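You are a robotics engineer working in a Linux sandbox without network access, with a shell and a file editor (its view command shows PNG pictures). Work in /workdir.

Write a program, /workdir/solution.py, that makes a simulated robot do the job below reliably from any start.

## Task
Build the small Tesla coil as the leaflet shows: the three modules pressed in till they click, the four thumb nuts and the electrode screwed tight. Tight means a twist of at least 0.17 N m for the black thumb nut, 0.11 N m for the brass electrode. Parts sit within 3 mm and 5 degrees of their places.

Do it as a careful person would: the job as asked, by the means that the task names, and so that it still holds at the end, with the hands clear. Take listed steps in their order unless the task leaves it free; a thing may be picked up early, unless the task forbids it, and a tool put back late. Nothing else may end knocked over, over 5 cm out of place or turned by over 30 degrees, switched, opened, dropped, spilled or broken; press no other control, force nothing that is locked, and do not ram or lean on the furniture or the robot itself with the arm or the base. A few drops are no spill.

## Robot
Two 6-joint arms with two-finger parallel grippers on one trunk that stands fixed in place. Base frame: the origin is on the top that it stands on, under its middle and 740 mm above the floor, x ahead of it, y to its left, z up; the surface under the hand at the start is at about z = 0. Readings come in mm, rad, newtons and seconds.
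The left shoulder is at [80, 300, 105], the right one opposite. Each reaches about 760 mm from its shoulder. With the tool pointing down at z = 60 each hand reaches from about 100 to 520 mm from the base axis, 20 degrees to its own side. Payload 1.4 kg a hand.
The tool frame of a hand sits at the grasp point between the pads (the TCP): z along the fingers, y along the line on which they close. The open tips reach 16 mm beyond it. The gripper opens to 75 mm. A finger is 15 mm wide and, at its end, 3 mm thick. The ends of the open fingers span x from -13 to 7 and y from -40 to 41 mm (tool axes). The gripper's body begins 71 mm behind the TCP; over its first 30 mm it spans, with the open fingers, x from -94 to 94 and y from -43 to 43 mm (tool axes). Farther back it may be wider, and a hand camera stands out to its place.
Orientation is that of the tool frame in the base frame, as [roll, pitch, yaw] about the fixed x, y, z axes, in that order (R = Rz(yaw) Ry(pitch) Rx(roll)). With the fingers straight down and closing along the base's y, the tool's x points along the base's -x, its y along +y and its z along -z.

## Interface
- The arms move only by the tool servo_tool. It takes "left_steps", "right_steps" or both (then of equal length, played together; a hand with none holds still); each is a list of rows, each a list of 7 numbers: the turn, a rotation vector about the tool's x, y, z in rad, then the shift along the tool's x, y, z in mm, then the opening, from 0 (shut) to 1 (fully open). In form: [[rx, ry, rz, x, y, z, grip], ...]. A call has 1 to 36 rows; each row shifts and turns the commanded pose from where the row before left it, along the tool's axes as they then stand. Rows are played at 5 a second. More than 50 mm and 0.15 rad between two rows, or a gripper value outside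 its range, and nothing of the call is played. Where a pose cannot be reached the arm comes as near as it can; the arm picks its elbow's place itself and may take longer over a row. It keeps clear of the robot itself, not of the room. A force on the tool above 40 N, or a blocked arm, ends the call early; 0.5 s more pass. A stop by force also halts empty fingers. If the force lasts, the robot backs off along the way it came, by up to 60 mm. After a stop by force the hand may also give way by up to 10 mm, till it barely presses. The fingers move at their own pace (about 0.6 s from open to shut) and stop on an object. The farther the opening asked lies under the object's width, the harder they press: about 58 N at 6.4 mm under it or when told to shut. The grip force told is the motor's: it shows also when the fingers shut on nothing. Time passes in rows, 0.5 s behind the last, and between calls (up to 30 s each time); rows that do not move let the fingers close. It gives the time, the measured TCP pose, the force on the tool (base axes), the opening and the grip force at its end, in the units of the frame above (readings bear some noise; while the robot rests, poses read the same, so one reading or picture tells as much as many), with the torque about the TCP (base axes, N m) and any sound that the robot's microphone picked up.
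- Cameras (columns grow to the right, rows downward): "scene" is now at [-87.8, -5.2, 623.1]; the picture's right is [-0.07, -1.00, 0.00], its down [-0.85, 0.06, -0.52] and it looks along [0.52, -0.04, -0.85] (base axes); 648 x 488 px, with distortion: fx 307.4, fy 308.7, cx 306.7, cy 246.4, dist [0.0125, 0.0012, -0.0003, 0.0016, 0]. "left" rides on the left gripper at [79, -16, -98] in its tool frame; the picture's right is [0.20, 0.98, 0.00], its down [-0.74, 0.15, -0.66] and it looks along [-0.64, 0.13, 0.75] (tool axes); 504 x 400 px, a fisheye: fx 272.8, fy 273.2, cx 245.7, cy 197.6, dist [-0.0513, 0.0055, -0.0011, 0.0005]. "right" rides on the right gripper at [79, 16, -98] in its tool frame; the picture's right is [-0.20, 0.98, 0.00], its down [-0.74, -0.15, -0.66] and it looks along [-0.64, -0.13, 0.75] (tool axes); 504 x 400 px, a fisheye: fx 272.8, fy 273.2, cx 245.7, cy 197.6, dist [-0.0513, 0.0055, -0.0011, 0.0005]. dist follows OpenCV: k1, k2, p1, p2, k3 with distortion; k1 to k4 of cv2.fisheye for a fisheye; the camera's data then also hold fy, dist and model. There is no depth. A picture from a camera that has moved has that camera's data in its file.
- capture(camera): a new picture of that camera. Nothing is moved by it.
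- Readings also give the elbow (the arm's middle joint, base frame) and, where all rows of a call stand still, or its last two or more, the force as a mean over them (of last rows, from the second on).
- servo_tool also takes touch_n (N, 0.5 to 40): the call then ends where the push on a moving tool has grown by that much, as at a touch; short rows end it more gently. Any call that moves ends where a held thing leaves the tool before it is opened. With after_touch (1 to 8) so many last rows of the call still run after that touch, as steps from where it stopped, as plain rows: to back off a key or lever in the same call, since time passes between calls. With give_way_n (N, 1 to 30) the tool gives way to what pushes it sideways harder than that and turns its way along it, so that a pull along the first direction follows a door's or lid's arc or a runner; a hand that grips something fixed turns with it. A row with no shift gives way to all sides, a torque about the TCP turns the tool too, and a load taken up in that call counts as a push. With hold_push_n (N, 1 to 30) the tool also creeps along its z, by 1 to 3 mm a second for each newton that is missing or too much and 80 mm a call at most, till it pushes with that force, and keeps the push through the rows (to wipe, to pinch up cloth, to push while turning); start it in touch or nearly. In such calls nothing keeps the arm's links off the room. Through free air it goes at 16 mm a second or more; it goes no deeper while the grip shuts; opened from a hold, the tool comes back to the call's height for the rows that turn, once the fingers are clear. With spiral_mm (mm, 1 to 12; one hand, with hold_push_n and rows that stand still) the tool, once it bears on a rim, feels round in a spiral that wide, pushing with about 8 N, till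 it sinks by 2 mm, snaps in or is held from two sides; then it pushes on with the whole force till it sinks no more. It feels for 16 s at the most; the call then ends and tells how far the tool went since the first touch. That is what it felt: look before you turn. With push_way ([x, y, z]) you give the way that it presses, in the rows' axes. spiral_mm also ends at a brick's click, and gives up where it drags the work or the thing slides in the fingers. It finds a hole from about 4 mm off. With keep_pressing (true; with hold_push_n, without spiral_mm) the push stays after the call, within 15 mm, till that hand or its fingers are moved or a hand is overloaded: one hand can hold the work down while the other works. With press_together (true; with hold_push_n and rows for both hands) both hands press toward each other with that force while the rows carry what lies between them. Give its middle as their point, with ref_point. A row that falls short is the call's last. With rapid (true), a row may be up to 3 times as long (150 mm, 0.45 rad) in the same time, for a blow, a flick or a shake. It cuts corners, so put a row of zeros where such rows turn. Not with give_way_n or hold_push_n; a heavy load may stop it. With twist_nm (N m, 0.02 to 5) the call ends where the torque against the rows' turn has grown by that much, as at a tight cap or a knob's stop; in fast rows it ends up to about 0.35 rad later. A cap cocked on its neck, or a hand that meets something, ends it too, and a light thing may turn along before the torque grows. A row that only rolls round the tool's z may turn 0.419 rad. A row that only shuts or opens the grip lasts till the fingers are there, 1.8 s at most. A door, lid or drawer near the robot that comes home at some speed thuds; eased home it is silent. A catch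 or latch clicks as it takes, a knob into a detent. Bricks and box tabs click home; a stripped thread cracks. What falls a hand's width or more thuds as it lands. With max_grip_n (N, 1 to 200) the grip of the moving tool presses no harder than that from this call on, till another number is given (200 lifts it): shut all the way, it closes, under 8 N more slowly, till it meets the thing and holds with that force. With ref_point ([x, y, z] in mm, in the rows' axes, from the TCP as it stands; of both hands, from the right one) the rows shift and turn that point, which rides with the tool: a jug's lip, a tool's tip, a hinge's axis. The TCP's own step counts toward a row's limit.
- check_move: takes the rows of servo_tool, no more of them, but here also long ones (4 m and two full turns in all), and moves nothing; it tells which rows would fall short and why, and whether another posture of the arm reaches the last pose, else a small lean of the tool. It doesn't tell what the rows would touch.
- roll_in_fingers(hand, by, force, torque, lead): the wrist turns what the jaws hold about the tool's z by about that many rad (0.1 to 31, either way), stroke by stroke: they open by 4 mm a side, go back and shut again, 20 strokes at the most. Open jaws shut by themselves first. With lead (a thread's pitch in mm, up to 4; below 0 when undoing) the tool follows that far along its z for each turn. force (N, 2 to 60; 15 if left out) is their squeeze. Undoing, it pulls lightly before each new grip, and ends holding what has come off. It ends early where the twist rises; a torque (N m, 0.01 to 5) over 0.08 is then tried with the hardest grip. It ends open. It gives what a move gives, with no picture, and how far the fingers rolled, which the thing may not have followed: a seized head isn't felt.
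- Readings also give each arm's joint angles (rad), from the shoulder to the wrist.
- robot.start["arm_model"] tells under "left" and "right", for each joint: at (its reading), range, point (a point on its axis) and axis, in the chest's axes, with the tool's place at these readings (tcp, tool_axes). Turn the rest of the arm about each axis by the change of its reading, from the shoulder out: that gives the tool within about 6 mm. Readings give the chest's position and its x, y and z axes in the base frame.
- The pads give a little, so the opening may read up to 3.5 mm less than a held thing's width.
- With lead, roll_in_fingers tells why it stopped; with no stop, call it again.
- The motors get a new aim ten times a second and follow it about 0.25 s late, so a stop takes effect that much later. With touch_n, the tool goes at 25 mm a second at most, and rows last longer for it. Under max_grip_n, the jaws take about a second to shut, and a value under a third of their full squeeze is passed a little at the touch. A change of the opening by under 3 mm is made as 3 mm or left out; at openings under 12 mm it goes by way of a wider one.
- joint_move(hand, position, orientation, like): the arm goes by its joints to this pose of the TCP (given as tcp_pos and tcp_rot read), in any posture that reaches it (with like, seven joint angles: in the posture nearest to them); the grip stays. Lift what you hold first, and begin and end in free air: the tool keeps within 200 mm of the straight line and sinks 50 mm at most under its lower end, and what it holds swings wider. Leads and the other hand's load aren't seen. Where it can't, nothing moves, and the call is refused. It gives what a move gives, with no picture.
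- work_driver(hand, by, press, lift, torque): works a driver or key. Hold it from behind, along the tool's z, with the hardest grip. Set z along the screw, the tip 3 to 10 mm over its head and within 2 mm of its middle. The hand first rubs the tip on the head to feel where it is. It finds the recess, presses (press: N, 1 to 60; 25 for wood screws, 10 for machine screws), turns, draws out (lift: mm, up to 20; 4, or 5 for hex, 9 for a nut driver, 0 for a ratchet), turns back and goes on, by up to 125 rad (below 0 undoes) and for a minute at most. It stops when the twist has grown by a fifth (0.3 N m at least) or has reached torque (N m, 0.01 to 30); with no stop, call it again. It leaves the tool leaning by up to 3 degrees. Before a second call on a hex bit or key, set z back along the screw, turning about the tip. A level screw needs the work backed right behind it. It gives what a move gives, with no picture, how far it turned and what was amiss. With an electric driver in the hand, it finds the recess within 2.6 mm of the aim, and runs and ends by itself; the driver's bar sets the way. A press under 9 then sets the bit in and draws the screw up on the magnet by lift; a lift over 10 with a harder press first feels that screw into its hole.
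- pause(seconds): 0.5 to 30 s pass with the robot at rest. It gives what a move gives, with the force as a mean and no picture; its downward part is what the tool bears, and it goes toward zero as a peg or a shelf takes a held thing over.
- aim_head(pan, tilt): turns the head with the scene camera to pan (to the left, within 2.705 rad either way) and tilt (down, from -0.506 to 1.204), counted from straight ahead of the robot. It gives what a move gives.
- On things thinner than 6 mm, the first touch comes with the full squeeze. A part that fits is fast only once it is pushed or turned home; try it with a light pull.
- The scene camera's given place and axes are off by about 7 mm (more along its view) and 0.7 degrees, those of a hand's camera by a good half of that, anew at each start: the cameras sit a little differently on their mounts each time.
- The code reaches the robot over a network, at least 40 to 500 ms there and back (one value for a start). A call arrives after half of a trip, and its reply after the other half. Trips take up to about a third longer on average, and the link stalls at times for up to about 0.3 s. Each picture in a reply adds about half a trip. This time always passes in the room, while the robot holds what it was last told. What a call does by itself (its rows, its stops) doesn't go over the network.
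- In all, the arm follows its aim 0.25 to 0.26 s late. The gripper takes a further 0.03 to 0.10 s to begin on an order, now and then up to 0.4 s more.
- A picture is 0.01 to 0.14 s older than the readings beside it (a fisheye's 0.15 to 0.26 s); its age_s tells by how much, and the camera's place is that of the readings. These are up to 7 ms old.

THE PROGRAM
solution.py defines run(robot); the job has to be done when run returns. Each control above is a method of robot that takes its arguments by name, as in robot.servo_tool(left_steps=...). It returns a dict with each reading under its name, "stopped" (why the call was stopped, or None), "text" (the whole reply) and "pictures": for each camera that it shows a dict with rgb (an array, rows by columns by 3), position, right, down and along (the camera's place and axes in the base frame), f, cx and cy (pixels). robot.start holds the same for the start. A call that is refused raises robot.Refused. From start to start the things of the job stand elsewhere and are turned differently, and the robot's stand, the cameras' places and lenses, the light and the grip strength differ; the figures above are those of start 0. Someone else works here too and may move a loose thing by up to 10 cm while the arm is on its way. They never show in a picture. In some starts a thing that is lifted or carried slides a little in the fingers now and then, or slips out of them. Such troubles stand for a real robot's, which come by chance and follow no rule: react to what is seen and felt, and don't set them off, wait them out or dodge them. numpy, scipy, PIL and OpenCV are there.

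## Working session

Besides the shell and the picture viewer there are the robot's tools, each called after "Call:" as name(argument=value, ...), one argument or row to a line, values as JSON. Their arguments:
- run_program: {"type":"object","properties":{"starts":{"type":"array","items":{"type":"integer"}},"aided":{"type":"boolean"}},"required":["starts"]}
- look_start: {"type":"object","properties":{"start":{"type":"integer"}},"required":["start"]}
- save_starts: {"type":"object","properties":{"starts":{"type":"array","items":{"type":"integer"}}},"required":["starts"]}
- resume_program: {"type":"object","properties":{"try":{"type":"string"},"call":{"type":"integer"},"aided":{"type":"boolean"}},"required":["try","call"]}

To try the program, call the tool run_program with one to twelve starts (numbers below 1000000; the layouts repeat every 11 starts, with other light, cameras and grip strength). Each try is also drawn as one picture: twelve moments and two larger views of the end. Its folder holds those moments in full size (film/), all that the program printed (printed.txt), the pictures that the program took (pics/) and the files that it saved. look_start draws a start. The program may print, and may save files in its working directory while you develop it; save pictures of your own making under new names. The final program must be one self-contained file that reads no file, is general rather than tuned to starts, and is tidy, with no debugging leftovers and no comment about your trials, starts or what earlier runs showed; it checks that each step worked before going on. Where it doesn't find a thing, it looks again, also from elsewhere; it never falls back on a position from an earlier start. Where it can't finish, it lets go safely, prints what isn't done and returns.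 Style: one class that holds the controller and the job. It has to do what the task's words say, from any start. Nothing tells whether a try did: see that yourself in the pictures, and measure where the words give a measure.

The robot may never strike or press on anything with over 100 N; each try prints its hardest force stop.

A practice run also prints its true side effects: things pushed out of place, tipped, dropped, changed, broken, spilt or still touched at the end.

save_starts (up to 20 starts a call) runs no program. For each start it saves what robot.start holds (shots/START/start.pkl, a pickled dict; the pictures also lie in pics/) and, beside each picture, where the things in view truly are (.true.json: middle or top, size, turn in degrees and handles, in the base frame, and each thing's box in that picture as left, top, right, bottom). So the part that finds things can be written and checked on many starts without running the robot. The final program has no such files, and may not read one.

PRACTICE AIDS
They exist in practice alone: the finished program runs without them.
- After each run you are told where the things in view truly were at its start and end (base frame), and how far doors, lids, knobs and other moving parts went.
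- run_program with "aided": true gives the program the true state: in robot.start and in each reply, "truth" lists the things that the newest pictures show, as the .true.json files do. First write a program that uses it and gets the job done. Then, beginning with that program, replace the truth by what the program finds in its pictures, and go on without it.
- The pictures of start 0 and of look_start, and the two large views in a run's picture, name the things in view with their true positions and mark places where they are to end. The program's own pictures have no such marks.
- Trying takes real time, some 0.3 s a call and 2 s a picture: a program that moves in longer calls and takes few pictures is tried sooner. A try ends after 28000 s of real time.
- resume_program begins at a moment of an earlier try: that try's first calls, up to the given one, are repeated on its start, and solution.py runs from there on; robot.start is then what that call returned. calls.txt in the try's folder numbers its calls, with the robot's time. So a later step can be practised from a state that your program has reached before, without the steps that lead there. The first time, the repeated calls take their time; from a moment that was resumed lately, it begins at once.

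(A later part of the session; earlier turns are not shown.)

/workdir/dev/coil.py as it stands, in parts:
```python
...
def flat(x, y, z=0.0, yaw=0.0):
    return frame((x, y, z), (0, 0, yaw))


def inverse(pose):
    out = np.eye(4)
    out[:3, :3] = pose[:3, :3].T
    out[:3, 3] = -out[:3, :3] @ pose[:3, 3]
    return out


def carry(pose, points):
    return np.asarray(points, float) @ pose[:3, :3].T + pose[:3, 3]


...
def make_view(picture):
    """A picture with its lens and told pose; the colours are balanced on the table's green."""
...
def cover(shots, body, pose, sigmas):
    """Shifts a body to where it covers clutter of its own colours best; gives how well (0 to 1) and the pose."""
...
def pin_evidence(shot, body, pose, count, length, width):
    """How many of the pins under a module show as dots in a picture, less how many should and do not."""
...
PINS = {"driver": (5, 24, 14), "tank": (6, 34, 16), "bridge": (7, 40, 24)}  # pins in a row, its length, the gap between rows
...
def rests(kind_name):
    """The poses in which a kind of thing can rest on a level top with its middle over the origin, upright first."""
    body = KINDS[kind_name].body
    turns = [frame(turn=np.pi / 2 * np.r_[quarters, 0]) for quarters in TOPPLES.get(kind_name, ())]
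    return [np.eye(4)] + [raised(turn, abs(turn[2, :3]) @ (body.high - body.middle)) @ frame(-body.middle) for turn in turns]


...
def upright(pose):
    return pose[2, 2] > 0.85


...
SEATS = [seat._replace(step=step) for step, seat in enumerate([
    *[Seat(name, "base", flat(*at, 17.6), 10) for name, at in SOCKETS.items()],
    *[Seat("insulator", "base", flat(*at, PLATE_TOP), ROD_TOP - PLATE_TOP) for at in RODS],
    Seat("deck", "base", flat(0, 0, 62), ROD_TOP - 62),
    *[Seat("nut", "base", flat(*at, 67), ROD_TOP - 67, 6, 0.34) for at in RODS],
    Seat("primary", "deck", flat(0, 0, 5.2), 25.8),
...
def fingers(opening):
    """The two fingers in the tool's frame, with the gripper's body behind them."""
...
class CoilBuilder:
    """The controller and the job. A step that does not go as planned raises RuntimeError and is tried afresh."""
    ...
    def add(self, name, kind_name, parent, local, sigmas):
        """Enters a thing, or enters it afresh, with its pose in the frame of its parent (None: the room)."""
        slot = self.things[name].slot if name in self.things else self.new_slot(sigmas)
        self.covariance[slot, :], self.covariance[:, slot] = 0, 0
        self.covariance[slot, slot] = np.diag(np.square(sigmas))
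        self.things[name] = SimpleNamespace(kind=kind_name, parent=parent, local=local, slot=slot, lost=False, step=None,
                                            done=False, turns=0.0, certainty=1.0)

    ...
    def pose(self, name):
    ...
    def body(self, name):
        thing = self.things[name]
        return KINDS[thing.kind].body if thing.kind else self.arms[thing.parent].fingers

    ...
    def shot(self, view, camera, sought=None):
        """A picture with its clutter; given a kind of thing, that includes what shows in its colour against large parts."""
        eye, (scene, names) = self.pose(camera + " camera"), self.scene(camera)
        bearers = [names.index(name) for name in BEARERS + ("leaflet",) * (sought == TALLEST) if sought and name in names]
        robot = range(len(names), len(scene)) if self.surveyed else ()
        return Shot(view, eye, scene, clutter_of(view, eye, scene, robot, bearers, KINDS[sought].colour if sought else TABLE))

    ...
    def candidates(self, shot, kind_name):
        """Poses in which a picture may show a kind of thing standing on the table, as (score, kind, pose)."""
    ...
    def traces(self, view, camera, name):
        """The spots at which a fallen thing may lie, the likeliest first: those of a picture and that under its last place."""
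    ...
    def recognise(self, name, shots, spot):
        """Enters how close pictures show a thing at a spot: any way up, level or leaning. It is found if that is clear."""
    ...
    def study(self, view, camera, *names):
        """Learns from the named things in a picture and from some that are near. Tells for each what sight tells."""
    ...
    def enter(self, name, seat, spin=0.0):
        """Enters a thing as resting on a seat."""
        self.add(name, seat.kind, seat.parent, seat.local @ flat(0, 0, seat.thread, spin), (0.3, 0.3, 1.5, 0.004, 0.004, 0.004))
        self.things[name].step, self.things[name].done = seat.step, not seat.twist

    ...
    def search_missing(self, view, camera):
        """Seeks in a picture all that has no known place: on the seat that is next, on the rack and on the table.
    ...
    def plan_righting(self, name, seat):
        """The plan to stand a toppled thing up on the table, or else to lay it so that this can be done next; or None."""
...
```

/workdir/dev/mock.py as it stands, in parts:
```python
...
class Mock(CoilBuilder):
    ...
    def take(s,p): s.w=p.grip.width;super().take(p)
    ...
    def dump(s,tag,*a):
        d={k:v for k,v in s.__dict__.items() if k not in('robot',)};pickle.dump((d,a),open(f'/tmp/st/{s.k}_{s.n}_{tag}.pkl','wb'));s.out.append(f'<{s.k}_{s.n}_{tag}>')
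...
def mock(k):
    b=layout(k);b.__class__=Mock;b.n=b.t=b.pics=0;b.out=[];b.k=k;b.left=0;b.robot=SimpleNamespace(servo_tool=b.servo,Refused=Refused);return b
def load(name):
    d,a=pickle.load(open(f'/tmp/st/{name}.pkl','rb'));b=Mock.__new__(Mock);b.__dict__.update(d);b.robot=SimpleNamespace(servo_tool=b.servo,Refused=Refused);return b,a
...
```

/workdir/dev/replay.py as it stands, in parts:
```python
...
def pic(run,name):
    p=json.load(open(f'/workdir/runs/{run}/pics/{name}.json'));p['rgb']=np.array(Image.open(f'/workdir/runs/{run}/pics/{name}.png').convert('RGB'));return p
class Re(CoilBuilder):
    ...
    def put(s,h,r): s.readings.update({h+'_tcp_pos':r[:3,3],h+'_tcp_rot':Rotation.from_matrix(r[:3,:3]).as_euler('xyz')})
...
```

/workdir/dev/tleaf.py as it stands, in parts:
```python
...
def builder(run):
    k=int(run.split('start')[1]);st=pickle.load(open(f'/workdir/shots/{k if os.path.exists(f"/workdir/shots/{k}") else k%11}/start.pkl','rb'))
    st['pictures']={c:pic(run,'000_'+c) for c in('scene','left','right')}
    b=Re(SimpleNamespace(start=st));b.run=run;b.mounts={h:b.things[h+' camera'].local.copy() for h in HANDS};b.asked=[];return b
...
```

Call:
run_program(
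  starts=[51,42,41,34],
)

```text
start 51: the program ran to its end; ended at 1528 s after 945 calls; force stops 1, the hardest at 47 N; side effects: none; picture: runs/041_start51/film.png
truly, at the start (base frame, mm): coil base middle [267.0, 125.0, 41.0], turned -100.0 degrees; white insulator middle [232.0, 368.0, 34.0], turned -91.0 degrees; white insulator middle [282.0, 367.0, 34.0], turned -91.0 degrees; white insulator middle [332.0, 366.0, 34.0], turned -91.0 degrees; brown deck plate middle [201.0, -96.0, 16.0], turned -83.0 degrees; red primary coil middle [395.0, -256.0, 17.0], turned -91.0 degrees; slim secondary coil middle [461.0, 73.0, 72.0], turned -93.0 degrees; brass collar middle [290.0, -224.0, 6.0], turned -111.0 degrees; small toroid middle [431.0, -71.0, 14.0], turned -119.0 degrees; finned bridge module middle [145.0, 245.0, 17.0], turned -93.0 degrees; yellow tank capacitor middle [222.0, 304.0, 17.0], turned -108.0 degrees; blue driver module middle [405.0, 142.0, 13.0], turned -93.0 degrees; black thumb nut middle [401.0, 417.0, 7.0], turned 150.0 degrees; black thumb nut middle [340.0, 439.0, 7.0], turned 159.0 degrees; black thumb nut middle [258.0, 438.0, 7.0], turned -151.0 degrees; black thumb nut middle [177.0, 429.0, 7.0], turned -153.0 degrees
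truly, at the end (base frame, mm): coil base middle [267.0, 125.0, 41.0], turned -100.0 degrees; white insulator middle [182.0, 370.0, 34.0], turned -91.0 degrees; white insulator middle [232.0, 369.0, 34.0], turned -92.0 degrees; white insulator middle [282.0, 367.0, 34.0], turned -91.0 degrees; white insulator middle [332.0, 366.0, 34.0], turned -91.0 degrees; brown deck plate middle [201.0, -96.0, 16.0], turned -83.0 degrees; red primary coil middle [395.0, -256.0, 17.0], turned -91.0 degrees; slim secondary coil middle [461.0, 73.0, 72.0], turned -93.0 degrees; brass collar middle [290.0, -224.0, 6.0], turned -111.0 degrees; small toroid middle [431.0, -71.0, 14.0], turned -119.0 degrees; finned bridge module middle [352.0, 275.0, 15.0], turned -100.0 degrees; yellow tank capacitor middle [277.0, 89.0, 35.0], turned -101.0 degrees; blue driver module middle [233.0, 131.0, 31.0], turned -100.0 degrees; black thumb nut middle [401.0, 417.0, 7.0], turned 150.0 degrees; black thumb nut middle [340.0, 439.0, 7.0], turned 159.0 degrees; black thumb nut middle [258.0, 438.0, 7.0], turned -151.0 degrees
Setback: the bridge is not where it was.
Setback: the bridge does not get to its place.
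Setback: the bridge slipped out of the fingers.
Setback: the bridge does not get to its place.
Setback: the bridge does not get to its place.
Setback: the left hand met something.
Setback: the bridge does not get to its place.
Setback: the bridge does not get to its place.
Setback: the bridge does not get to its place.
Not done: bridge not in place, insulator not in place, insulator not in place, insulator not in place, insulator not in place, deck not in place, nut not in place, nut not in place, nut not in place, nut not in place, primary not in place, secondary not in place, collar not in place, toroid not in place, electrode not in place.

start 42: the program ran to its end; ended at 1422 s after 623 calls; force stops 0; side effects: none; picture: runs/041_start42/film.png
truly, at the start (base frame, mm): coil base middle [231.0, 26.0, 41.0], turned -77.0 degrees; white insulator middle [209.0, 260.0, 34.0], turned -90.0 degrees; white insulator middle [259.0, 260.0, 34.0], turned -90.0 degrees; white insulator middle [309.0, 261.0, 34.0], turned -90.0 degrees; white insulator middle [359.0, 261.0, 34.0], turned -90.0 degrees; brown deck plate middle [244.0, -196.0, 16.0], turned -91.0 degrees; red primary coil middle [306.0, -369.0, 17.0], turned -101.0 degrees; slim secondary coil middle [407.0, -92.0, 72.0], turned -92.0 degrees; brass collar middle [129.0, -248.0, 6.0], turned -110.0 degrees; small toroid middle [463.0, -248.0, 14.0], turned -91.0 degrees; finned bridge module middle [211.0, 176.0, 17.0], turned -82.0 degrees; yellow tank capacitor middle [410.0, 122.0, 17.0], turned -79.0 degrees; blue driver module middle [307.0, 187.0, 13.0], turned -116.0 degrees; black thumb nut middle [299.0, 394.0, 7.0], turned 168.0 degrees; black thumb nut middle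 [315.0, 333.0, 7.0], turned 177.0 degrees; black thumb nut middle [256.0, 325.0, 7.0], turned -157.0 degrees
truly, at the end (base frame, mm): coil base middle [230.0, 26.0, 41.0], turned -77.0 degrees; white insulator middle [190.0, -60.0, 38.0], turned 172.0 degrees; white insulator middle [157.0, 86.0, 38.0], turned -148.0 degrees; brown deck plate middle [230.0, 25.0, 77.0], turned -77.0 degrees; red primary coil middle [229.0, 25.0, 84.0], turned -23.0 degrees; slim secondary coil middle [230.0, 25.0, 145.0], turned -60.0 degrees; small toroid middle [231.0, 26.0, 206.0], turned 5.0 degrees; black thumb nut middle [157.0, 85.0, 73.0], turned 55.0 degrees; black thumb nut middle [189.0, -59.0, 73.0], turned -1.0 degrees; black thumb nut middle [272.0, 111.0, 73.0], turned 118.0 degrees; black thumb nut middle [304.0, -34.0, 73.0], turned -174.0 degrees; brass electrode middle [230.0, 25.0, 229.0], turned -162.0 degrees; insulator rack middle [284.0, 260.0, 11.0], turned -90.0 degrees
The coil is built.

start 41: the program ran to its end; ended at 1388 s after 679 calls; force stops 0; side effects: none; picture: runs/041_start41/film.png
truly, at the start (base frame, mm): coil base middle [242.0, -162.0, 41.0], turned -96.0 degrees; white insulator middle [253.0, 74.0, 34.0], turned -99.0 degrees; white insulator middle [302.0, 66.0, 34.0], turned -99.0 degrees; white insulator middle [352.0, 59.0, 34.0], turned -99.0 degrees; white insulator middle [401.0, 51.0, 34.0], turned -99.0 degrees; brown deck plate middle [202.0, -373.0, 16.0], turned -86.0 degrees; red primary coil middle [334.0, -463.0, 17.0], turned -103.0 degrees; slim secondary coil middle [400.0, -222.0, 72.0], turned -104.0 degrees; brass collar middle [125.0, -499.0, 6.0], turned -123.0 degrees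; small toroid middle [482.0, -421.0, 14.0], turned -60.0 degrees; finned bridge module middle [127.0, -101.0, 17.0], turned -90.0 degrees; yellow tank capacitor middle [165.0, -17.0, 17.0], turned -87.0 degrees; blue driver module middle [273.0, -18.0, 13.0], turned -81.0 degrees; black thumb nut middle [291.0, 191.0, 7.0], turned -161.0 degrees; black thumb nut middle [321.0, 137.0, 7.0], turned 170.0 degrees; black thumb nut middle [174.0, 50.0, 7.0], turned 164.0 degrees
truly, at the end (base frame, mm): coil base middle [243.0, -164.0, 41.0], turned -95.0 degrees; white insulator middle [179.0, -233.0, 38.0], turned -163.0 degrees; white insulator middle [308.0, -94.0, 38.0], turned -95.0 degrees; white insulator middle [297.0, -242.0, 38.0], turned -146.0 degrees; white insulator middle [190.0, -85.0, 38.0], turned -129.0 degrees; brown deck plate middle [243.0, -163.0, 77.0], turned -95.0 degrees; red primary coil middle [242.0, -163.0, 84.0], turned -48.0 degrees; slim secondary coil middle [242.0, -163.0, 145.0], turned -76.0 degrees; small toroid middle [242.0, -164.0, 206.0], turned -5.0 degrees; finned bridge module middle [262.0, -133.0, 35.0], turned -94.0 degrees; yellow tank capacitor middle [256.0, -199.0, 35.0], turned -95.0 degrees; blue driver module middle [209.0, -161.0, 31.0], turned -95.0 degrees; black thumb nut middle [191.0, -85.0, 73.0], turned 115.0 degrees; black thumb nut middle [308.0, -95.0, 73.0], turned 115.0 degrees; black thumb nut middle [178.0, -233.0, 73.0], turned 35.0 degrees; brass electrode middle [242.0, -163.0, 229.0], turned -149.0 degrees
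Setback: the primary has been moved.
The coil is built.

start 34: the program ran to its end; ended at 1617 s after 757 calls; force stops 0; side effects: none; picture: runs/041_start34/film.png
truly, at the start (base frame, mm): coil base middle [253.0, -181.0, 41.0], turned -91.0 degrees; white insulator middle [257.0, 40.0, 34.0], turned -85.0 degrees; white insulator middle [307.0, 44.0, 34.0], turned -85.0 degrees; white insulator middle [357.0, 49.0, 34.0], turned -85.0 degrees; white insulator middle [407.0, 54.0, 34.0], turned -85.0 degrees; brown deck plate middle [260.0, -390.0, 16.0], turned -90.0 degrees; red primary coil middle [304.0, -563.0, 17.0], turned -62.0 degrees; slim secondary coil middle [420.0, -213.0, 72.0], turned -111.0 degrees; brass collar middle [139.0, -490.0, 6.0], turned -106.0 degrees; small toroid middle [465.0, -326.0, 14.0], turned -53.0 degrees; finned bridge module middle [101.0, -78.0, 17.0], turned -71.0 degrees; yellow tank capacitor middle [260.0, -41.0, 17.0], turned -108.0 degrees; blue driver module middle [312.0, -24.0, 13.0], turned -78.0 degrees; black thumb nut middle [376.0, 184.0, 7.0], turned 172.0 degrees; black thumb nut middle [374.0, 111.0, 7.0], turned -162.0 degrees; black thumb nut middle [331.0, 161.0, 7.0], turned -175.0 degrees
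truly, at the end (base frame, mm): coil base middle [256.0, -184.0, 41.0], turned -89.0 degrees; white insulator middle [317.0, -257.0, 38.0], turned -143.0 degrees; white insulator middle [314.0, -109.0, 38.0], turned -131.0 degrees; white insulator middle [199.0, -260.0, 38.0], turned -122.0 degrees; white insulator middle [196.0, -112.0, 38.0], turned -103.0 degrees; brown deck plate middle [257.0, -183.0, 77.0], turned -89.0 degrees; red primary coil middle [257.0, -183.0, 84.0], turned 13.0 degrees; slim secondary coil middle [257.0, -183.0, 145.0], turned -97.0 degrees; small toroid middle [257.0, -184.0, 206.0], turned -12.0 degrees; finned bridge module middle [272.0, -151.0, 35.0], turned -89.0 degrees; yellow tank capacitor middle [273.0, -217.0, 35.0], turned -89.0 degrees; blue driver module middle [222.0, -185.0, 31.0], turned -89.0 degrees; black thumb nut middle [196.0, -111.0, 73.0], turned 82.0 degrees; black thumb nut middle [314.0, -109.0, 73.0], turned 148.0 degrees; black thumb nut middle [199.0, -259.0, 73.0], turned 54.0 degrees; brass electrode middle [257.0, -183.0, 229.0], turned -78.0 degrees
Setback: the electrode slipped out of the fingers.
Setback: the right hand met something.
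The coil is built.
```

```bash
cd /workdir; python3 - <<'E'
import glob,cv2,numpy as np,os
P=[p for p in sorted(glob.glob('runs/041_start51/pics/*.png'),key=lambda p:int(os.path.basename(p).split('_')[0])) if 62<int(os.path.basename(p).split('_')[0])]
ims=[]
for p in P[:54]:
    im=cv2.imread(p)
    im=im[110:330,150:430] if 'scene' in p else im[30:290,90:420]
    im=cv2.resize(im,(222,175));cv2.putText(im,os.path.basename(p)[:-4],(4,18),0,0.6,(0,255,255),2);ims.append(im)
while len(ims)%9: ims.append(0*ims[0])
cv2.imwrite('v/a.png',np.vstack([np.hstack(ims[i:i+9]) for i in range(0,len(ims),9)]))
E
```

```text
(no output)
```

View /workdir/v/a.png

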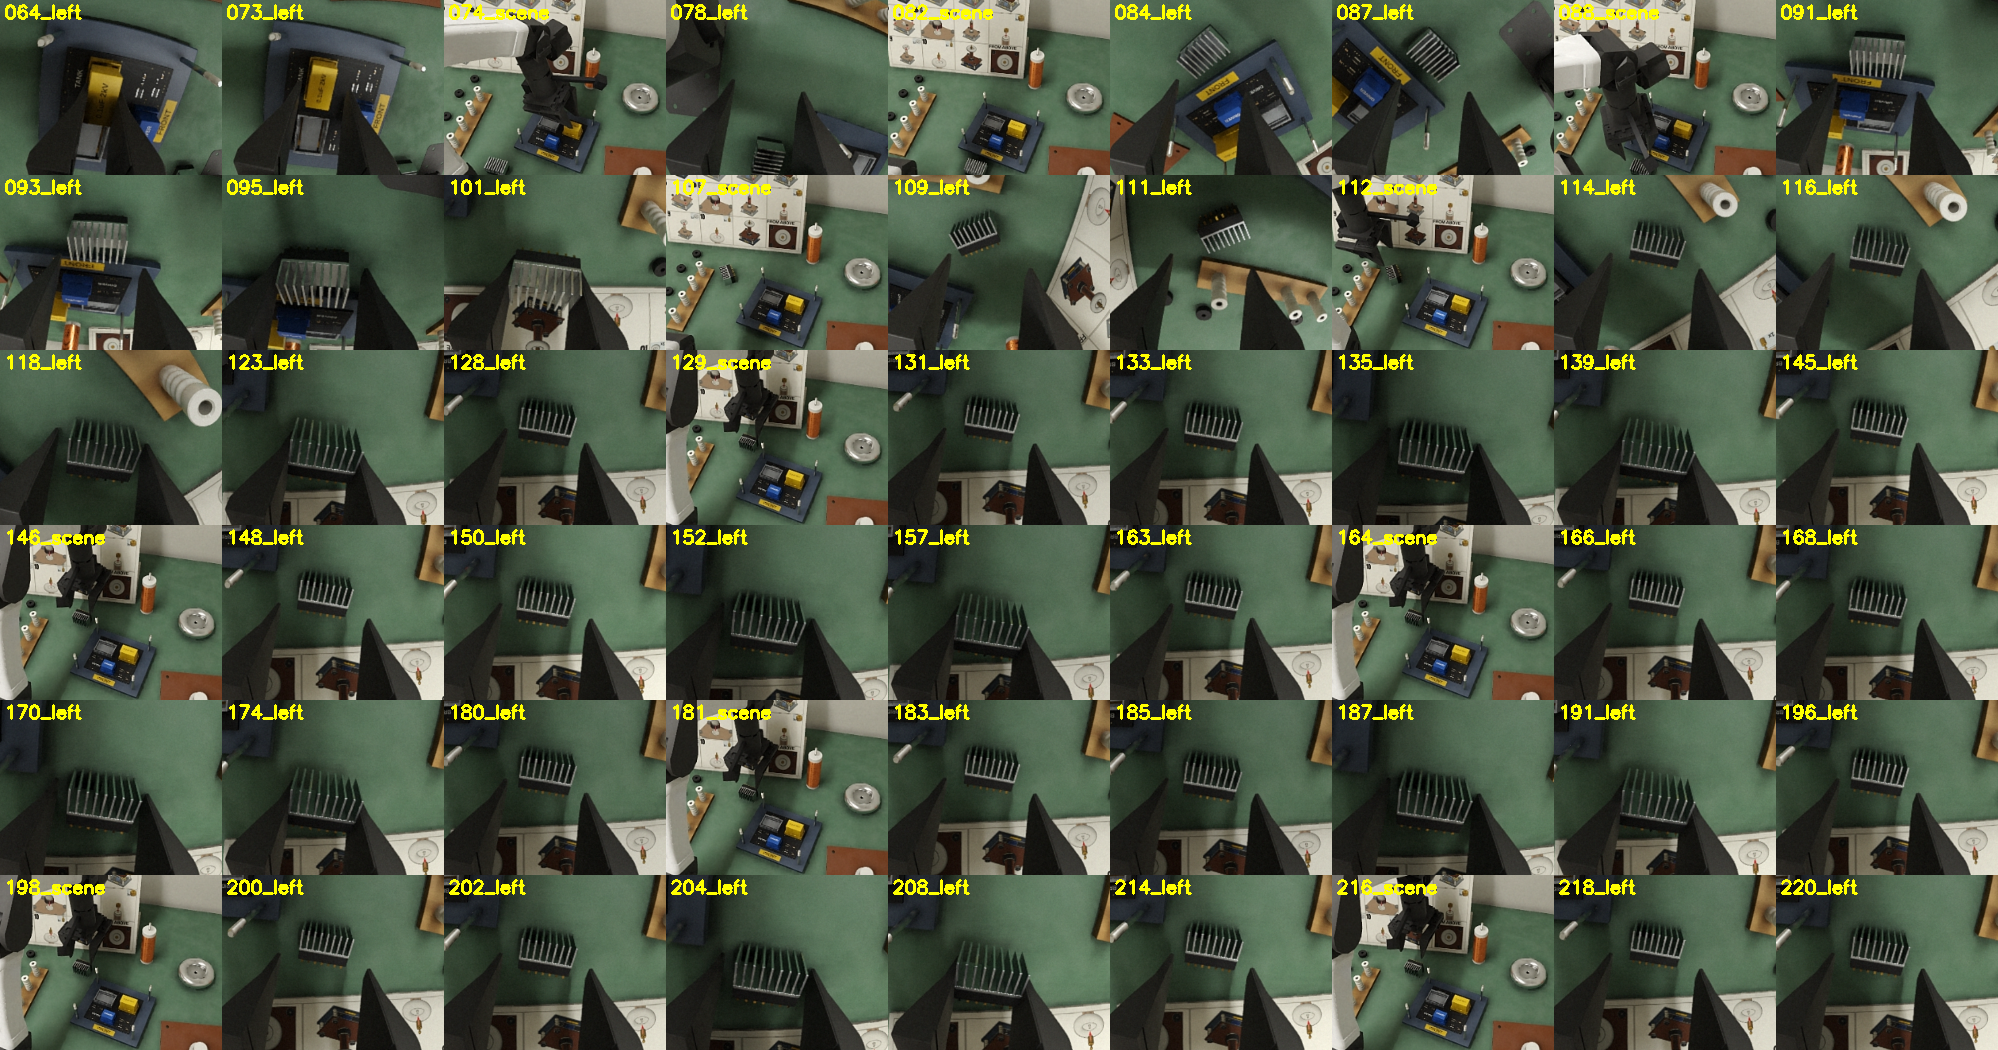

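```bash
cd /workdir/dev; export OMP_NUM_THREADS=1 OPENBLAS_NUM_THREADS=1; cat > t51a.py <<'E'
from tleaf import *
import coil
run='041_start51';b=builder(run);v,c=b.load('002_scene');b.search_missing(v,c)
for p in sorted(glob.glob(f'/workdir/runs/{run}/pics/0[01]*_[lr]*.png'))[2:6]:
    v,c=b.load(os.path.basename(p)[:-4]);b.study(v,c)
b.surveyed=True
for n,s in (('driver',0),('tank',1)): b.enter(n,SEATS[s])
b.things['bridge'].lost=True
v,c=b.load('082_scene');print('traces',[f(t,0) for t in b.traces(v,c,'bridge')]);spot=b.traces(v,c,'bridge')[0]
b.readings['left_width']=68.;b.arms['left'].fingers=fingers(68.);shots=[]
for n in ('084_left','087_left'):
    v,c=b.load(n);b.study(v,c);shots.append(b.shot(v,c,'bridge'))
pickle.dump((shots,spot),open('/tmp/shots51.pkl','wb'))
o=coil.fit_to_all;H=[]
def spy(*a):
    r=o(*a);H.append(r);return r
coil.fit_to_all=spy;b.things['bridge'].certainty=0;b.recognise('bridge',shots,spot);body=b.body('bridge')
print(b.things['bridge'].certainty,f(b.pose('bridge')[2,:3],2),f(carry(b.pose('bridge'),body.middle)))
for m,w,p in sorted(H,key=lambda h:-h[1])[:6]: print(f'{m:.2f} {w:.0f}',f(p[2,:3],2),f(carry(p,body.middle)),sum(pin_evidence(s,body,p,*PINS['bridge']) for s in shots),f'{cover(shots,body,p,np.zeros(6))[0]:.2f}')
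b.things['bridge'].lost=True;v,c=b.load('082_scene');print([(round(s,2),f(p[:2,3],0)) for s,k,p in b.candidates(b.shot(v,c),'bridge')])
E
cat > t51b.py <<'E'
from mock import *
for yaw in (-100,80):
    b=mock(7)
    for n,s in (('driver',0),('tank',1)): b.enter(n,SEATS[s])
    p=flat(352,275,0,np.radians(yaw))@rests('bridge')[1];b.add('bridge','bridge',None,p,np.zeros(6));print('fins',f(p[:3,2]))
    for k in range(3):
        t=time.time();q=CoilBuilder.plan_righting(b,'bridge',SEATS[2])
        print('  ',q and (q.hand,round(q.cost,1),q.grip.width,f(q.put[:3,3],0),f(q.put[:3,2],2)),f'{time.time()-t:.0f}s',flush=True)
        if not q or upright(q.put): break
        b.add('bridge','bridge',None,q.put,np.zeros(6))
E
(timeout 100 python3 t51b.py > /tmp/b.out 2>&1 &); timeout 100 python3 t51a.py; cat /tmp/b.out
```

```text
traces ['[164 164 15]', '[148 243 15]']
0.4427115228760764 [0.00 0.00 1.00] [159.8 161.8 19.0]
0.59 223 [-0.01 0.01 1.00] [159.9 161.9 18.5] 0.0 0.75
0.59 222 [-0.01 0.01 1.00] [159.9 161.9 18.5] 0.0 0.75
0.59 222 [-0.01 0.01 1.00] [159.9 161.9 18.5] 0.0 0.75
0.59 222 [-0.01 0.01 1.00] [159.9 161.9 18.5] 0.0 0.75
0.58 213 [-0.01 -0.01 1.00] [159.9 162.0 18.4] 0.0 0.75
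0.47 201 [-0.98 0.14 -0.16] [158.8 154.9 12.3] 2.9363012 0.51
[(np.float64(0.45), '[161 162]'), (np.float64(0.47), '[160 161]'), (np.float64(0.41), '[161 164]'), (np.float64(0.32), '[157 166]'), (np.float64(0.21), '[683 713]'), (np.float64(0.2), '[676 712]'), (np.float64(0.18), '[681 712]'), (np.float64(0.2), '[686 702]'), (np.float64(0.08), '[675 -322]'), (np.float64(0.08), '[686 -328]'), (np.float64(0.08), '[676 -330]'), (np.float64(0.07), '[688 -332]'), (np.float64(0.07), '[687 -244]'), (np.float64(0.08), '[678 -239]'), (np.float64(0.08), '[681 -252]'), (np.float64(0.07), '[689 -261]'), (np.float64(0.08), '[684 -150]'), (np.float64(0.08), '[683 -177]'), (np.float64(0.09), '[680 -163]'), (np.float64(0.09), '[681 -159]')]
fins [-1.0 0.2 0.0]
   ('left', np.float64(3.9), 46, '[380 30 0]', '[0.00 0.00 1.00]') 1s
fins [1.0 -0.2 0.0]
   ('left', np.float64(1.3), 46, '[386 282 15]', '[-0.34 0.94 0.00]') 2s
   ('left', np.float64(3.9), 46, '[380 30 0]', '[0.00 0.00 1.00]') 2s
```

```bash
cd /workdir/dev; export OMP_NUM_THREADS=1 OPENBLAS_NUM_THREADS=1; cat > t51c.py <<'E'
from tleaf import *
run='041_start51';b=builder(run)
for n in '078 084 087 091 095 101 109 111 114 118 123 128 135 139 152 157 170 174'.split():
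    T=make_view(pic(run,n+'_left')).pose@inverse(b.mounts['left']);print(n,f(T[:3,3],0),'z',f(T[:3,2],2),'y',f(T[:3,1],2),'x',f(T[:3,0],2))
E
python3 t51c.py; sed -n '66,125p' ../runs/041_start51/calls.txt | awk '{printf "%s:%s%s ", $1,int($2),($4=="capture"?"c":"")}'
cat > t51d.py <<'E'
from mock import *
b=mock(7)
for n,s in (('driver',0),('tank',1)): b.enter(n,SEATS[s])
b.add('bridge','bridge',None,flat(160,162,0,np.radians(-100)),np.zeros(6))
for pl in (b.plan_seating,b.plan_stopover,b.plan_clearing,b.plan_fishing):
    t=time.time();q=pl('bridge',SEATS[2]);print(pl.__name__,q and (q.hand,round(q.cost,1),q.grip.width,f((q.take@q.grip.tool)[:3,2],2)),f'{time.time()-t:.0f}s',flush=True)
E
timeout 60 python3 t51d.py
```

```text
078 [150 247 81] z [0.03 0.44 -0.90] y [1.00 -0.06 0.00] x [0.05 0.90 0.44]
084 [174 166 99] z [0.02 0.02 -1.00] y [0.86 0.52 0.03] x [-0.52 0.86 0.00]
087 [167 171 96] z [0.01 0.03 -1.00] y [-0.51 0.86 0.02] x [-0.86 -0.50 -0.02]
091 [162 169 76] z [0.33 -0.06 -0.94] y [0.22 0.98 0.01] x [-0.92 0.21 -0.34]
095 [162 171 19] z [0.34 -0.06 -0.94] y [0.24 0.97 0.02] x [-0.91 0.24 -0.35]
101 [378 278 62] z [0.14 0.01 -0.99] y [0.13 0.99 0.02] x [-0.98 0.14 -0.13]
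109 [357 302 98] z [-0.00 0.02 -1.00] y [1.00 0.02 -0.00] x [-0.02 1.00 0.02]
111 [352 308 92] z [-0.03 0.02 -1.00] y [-1.00 -0.00 0.03] x [0.00 -1.00 -0.02]
114 [342 297 71] z [-0.01 0.02 -1.00] y [0.80 0.60 0.00] x [-0.60 0.80 0.03]
118 [342 297 19] z [-0.02 0.02 -1.00] y [0.82 0.58 0.00] x [-0.58 0.82 0.03]
123 [377 248 40] z [-0.01 0.03 -1.00] y [0.18 0.98 0.03] x [-0.98 0.18 0.02]
128 [380 246 64] z [-0.02 0.03 -1.00] y [0.17 0.98 0.03] x [-0.98 0.17 0.03]
135 [380 247 18] z [-0.01 0.03 -1.00] y [0.17 0.99 0.02] x [-0.99 0.17 0.01]
139 [380 247 42] z [-0.01 0.03 -1.00] y [0.17 0.99 0.02] x [-0.99 0.17 0.01]
152 [380 248 19] z [-0.01 0.02 -1.00] y [0.17 0.98 0.02] x [-0.98 0.17 0.01]
157 [379 246 42] z [-0.01 0.03 -1.00] y [0.18 0.98 0.03] x [-0.98 0.17 0.02]
170 [379 246 17] z [-0.01 0.03 -1.00] y [0.18 0.98 0.02] x [-0.98 0.18 0.02]
174 [379 246 42] z [-0.01 0.03 -1.00] y [0.17 0.98 0.02] x [-0.98 0.17 0.01]
66:157c 67:164 68:164c 69:170 70:170c 71:200c 72:218 73:218c 74:219 75:219c 76:222 77:222c 78:223 79:225 80:226 81:235 82:235c 83:237 84:239 85:241 86:242 87:246 88:246c 89:252 90:252c 91:258 92:258c 93:289c 94:298 95:299c 96:300 97:300c 98:303 99:303c 100:305 101:306 102:309 103:309c 104:311 105:313 106:315 107:317 108:317c 109:318c 110:322 111:322c 112:324 113:324c 114:327 115:327c 116:329 117:330 118:331 119:331c 120:333 121:335 122:337 123:338 124:338c 125:339c plan_seating ('left', np.float64(1.0), 30, '[-0.00 -0.00 -1.00]') 0s
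plan_stopover ('left', np.float64(0.7), 30, '[-0.00 -0.00 -1.00]') 1s
plan_clearing None 0s
plan_fishing ('left', np.float64(8.9), np.float64(41.964729703342826), '[-0.00 -0.00 -1.00]') 1s
```

```bash
cd /workdir; cmp solution.py dev/final_v3.py && echo same; wc -l dev/src/*.py; grep -n "def " dev/src/e_job.py
```

```text
same
   613 dev/src/a_vis.py
   297 dev/src/b_parts.py
   371 dev/src/c_filter.py
   150 dev/src/d_motion.py
   456 dev/src/e_job.py
   183 dev/src/f_screw.py
  2070 total
4:    def raise_hands(self):
15:    def missing(self):
18:    def enter(self, name, seat, spin=0.0):
23:    def search_seat(self, view, camera, name, seat):
34:    def search_missing(self, view, camera):
54:    def survey(self):
74:    def look_out(self, hand, swing, roll):
87:    def viewpoints(self, spot, distance):
104:    def inspect(self, name, spot):
116:    def check_table(self):
127:    def confirm(self, hand, name, *others):
135:    def doubt(self, name, distance):
143:    def holds(self, hand, grip, poses, rise):
157:    def best_hold(self, hand, name, grip, holds, rise):
173:    def plan(self, name, source, goals, entry=0):
194:    def plan_seating(self, name, seat, source=None):
197:    def room_for(self, name, pose):
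203:    def free_places(self, name, goal):
215:    def ways_to_rest(self, name, place, rest):
221:    def plan_stopover(self, name, seat):
233:    def plan_righting(self, name, seat):
236:        def handy(pose):
250:    def plan_fishing(self, name, _seat):
267:    def plan_clearing(self, name, seat):
280:    def take(self, plan):
284:        def aim(height):
308:    def centre_in_fingers(self, name, grip):
316:    def seat_pose(self, seat):
319:    def offset(self, name, seat):
323:    def over_seat(self, name, seat, model, height):
328:    def line_up(self, hand, seat, model):
343:    def press(self, hand, force, rows=3, **options):
349:    def ease(self, hand):
353:    def lower(self, hand, seat):
357:        def height():
376:    def let_go(self, hand, seat):
395:    def place(self, hand, seat, model):
407:    def put_down(self, hand):
418:    def on_seat(self, seat):
422:    def next_move(self, seat):
444:    def fill(self, seat):
```

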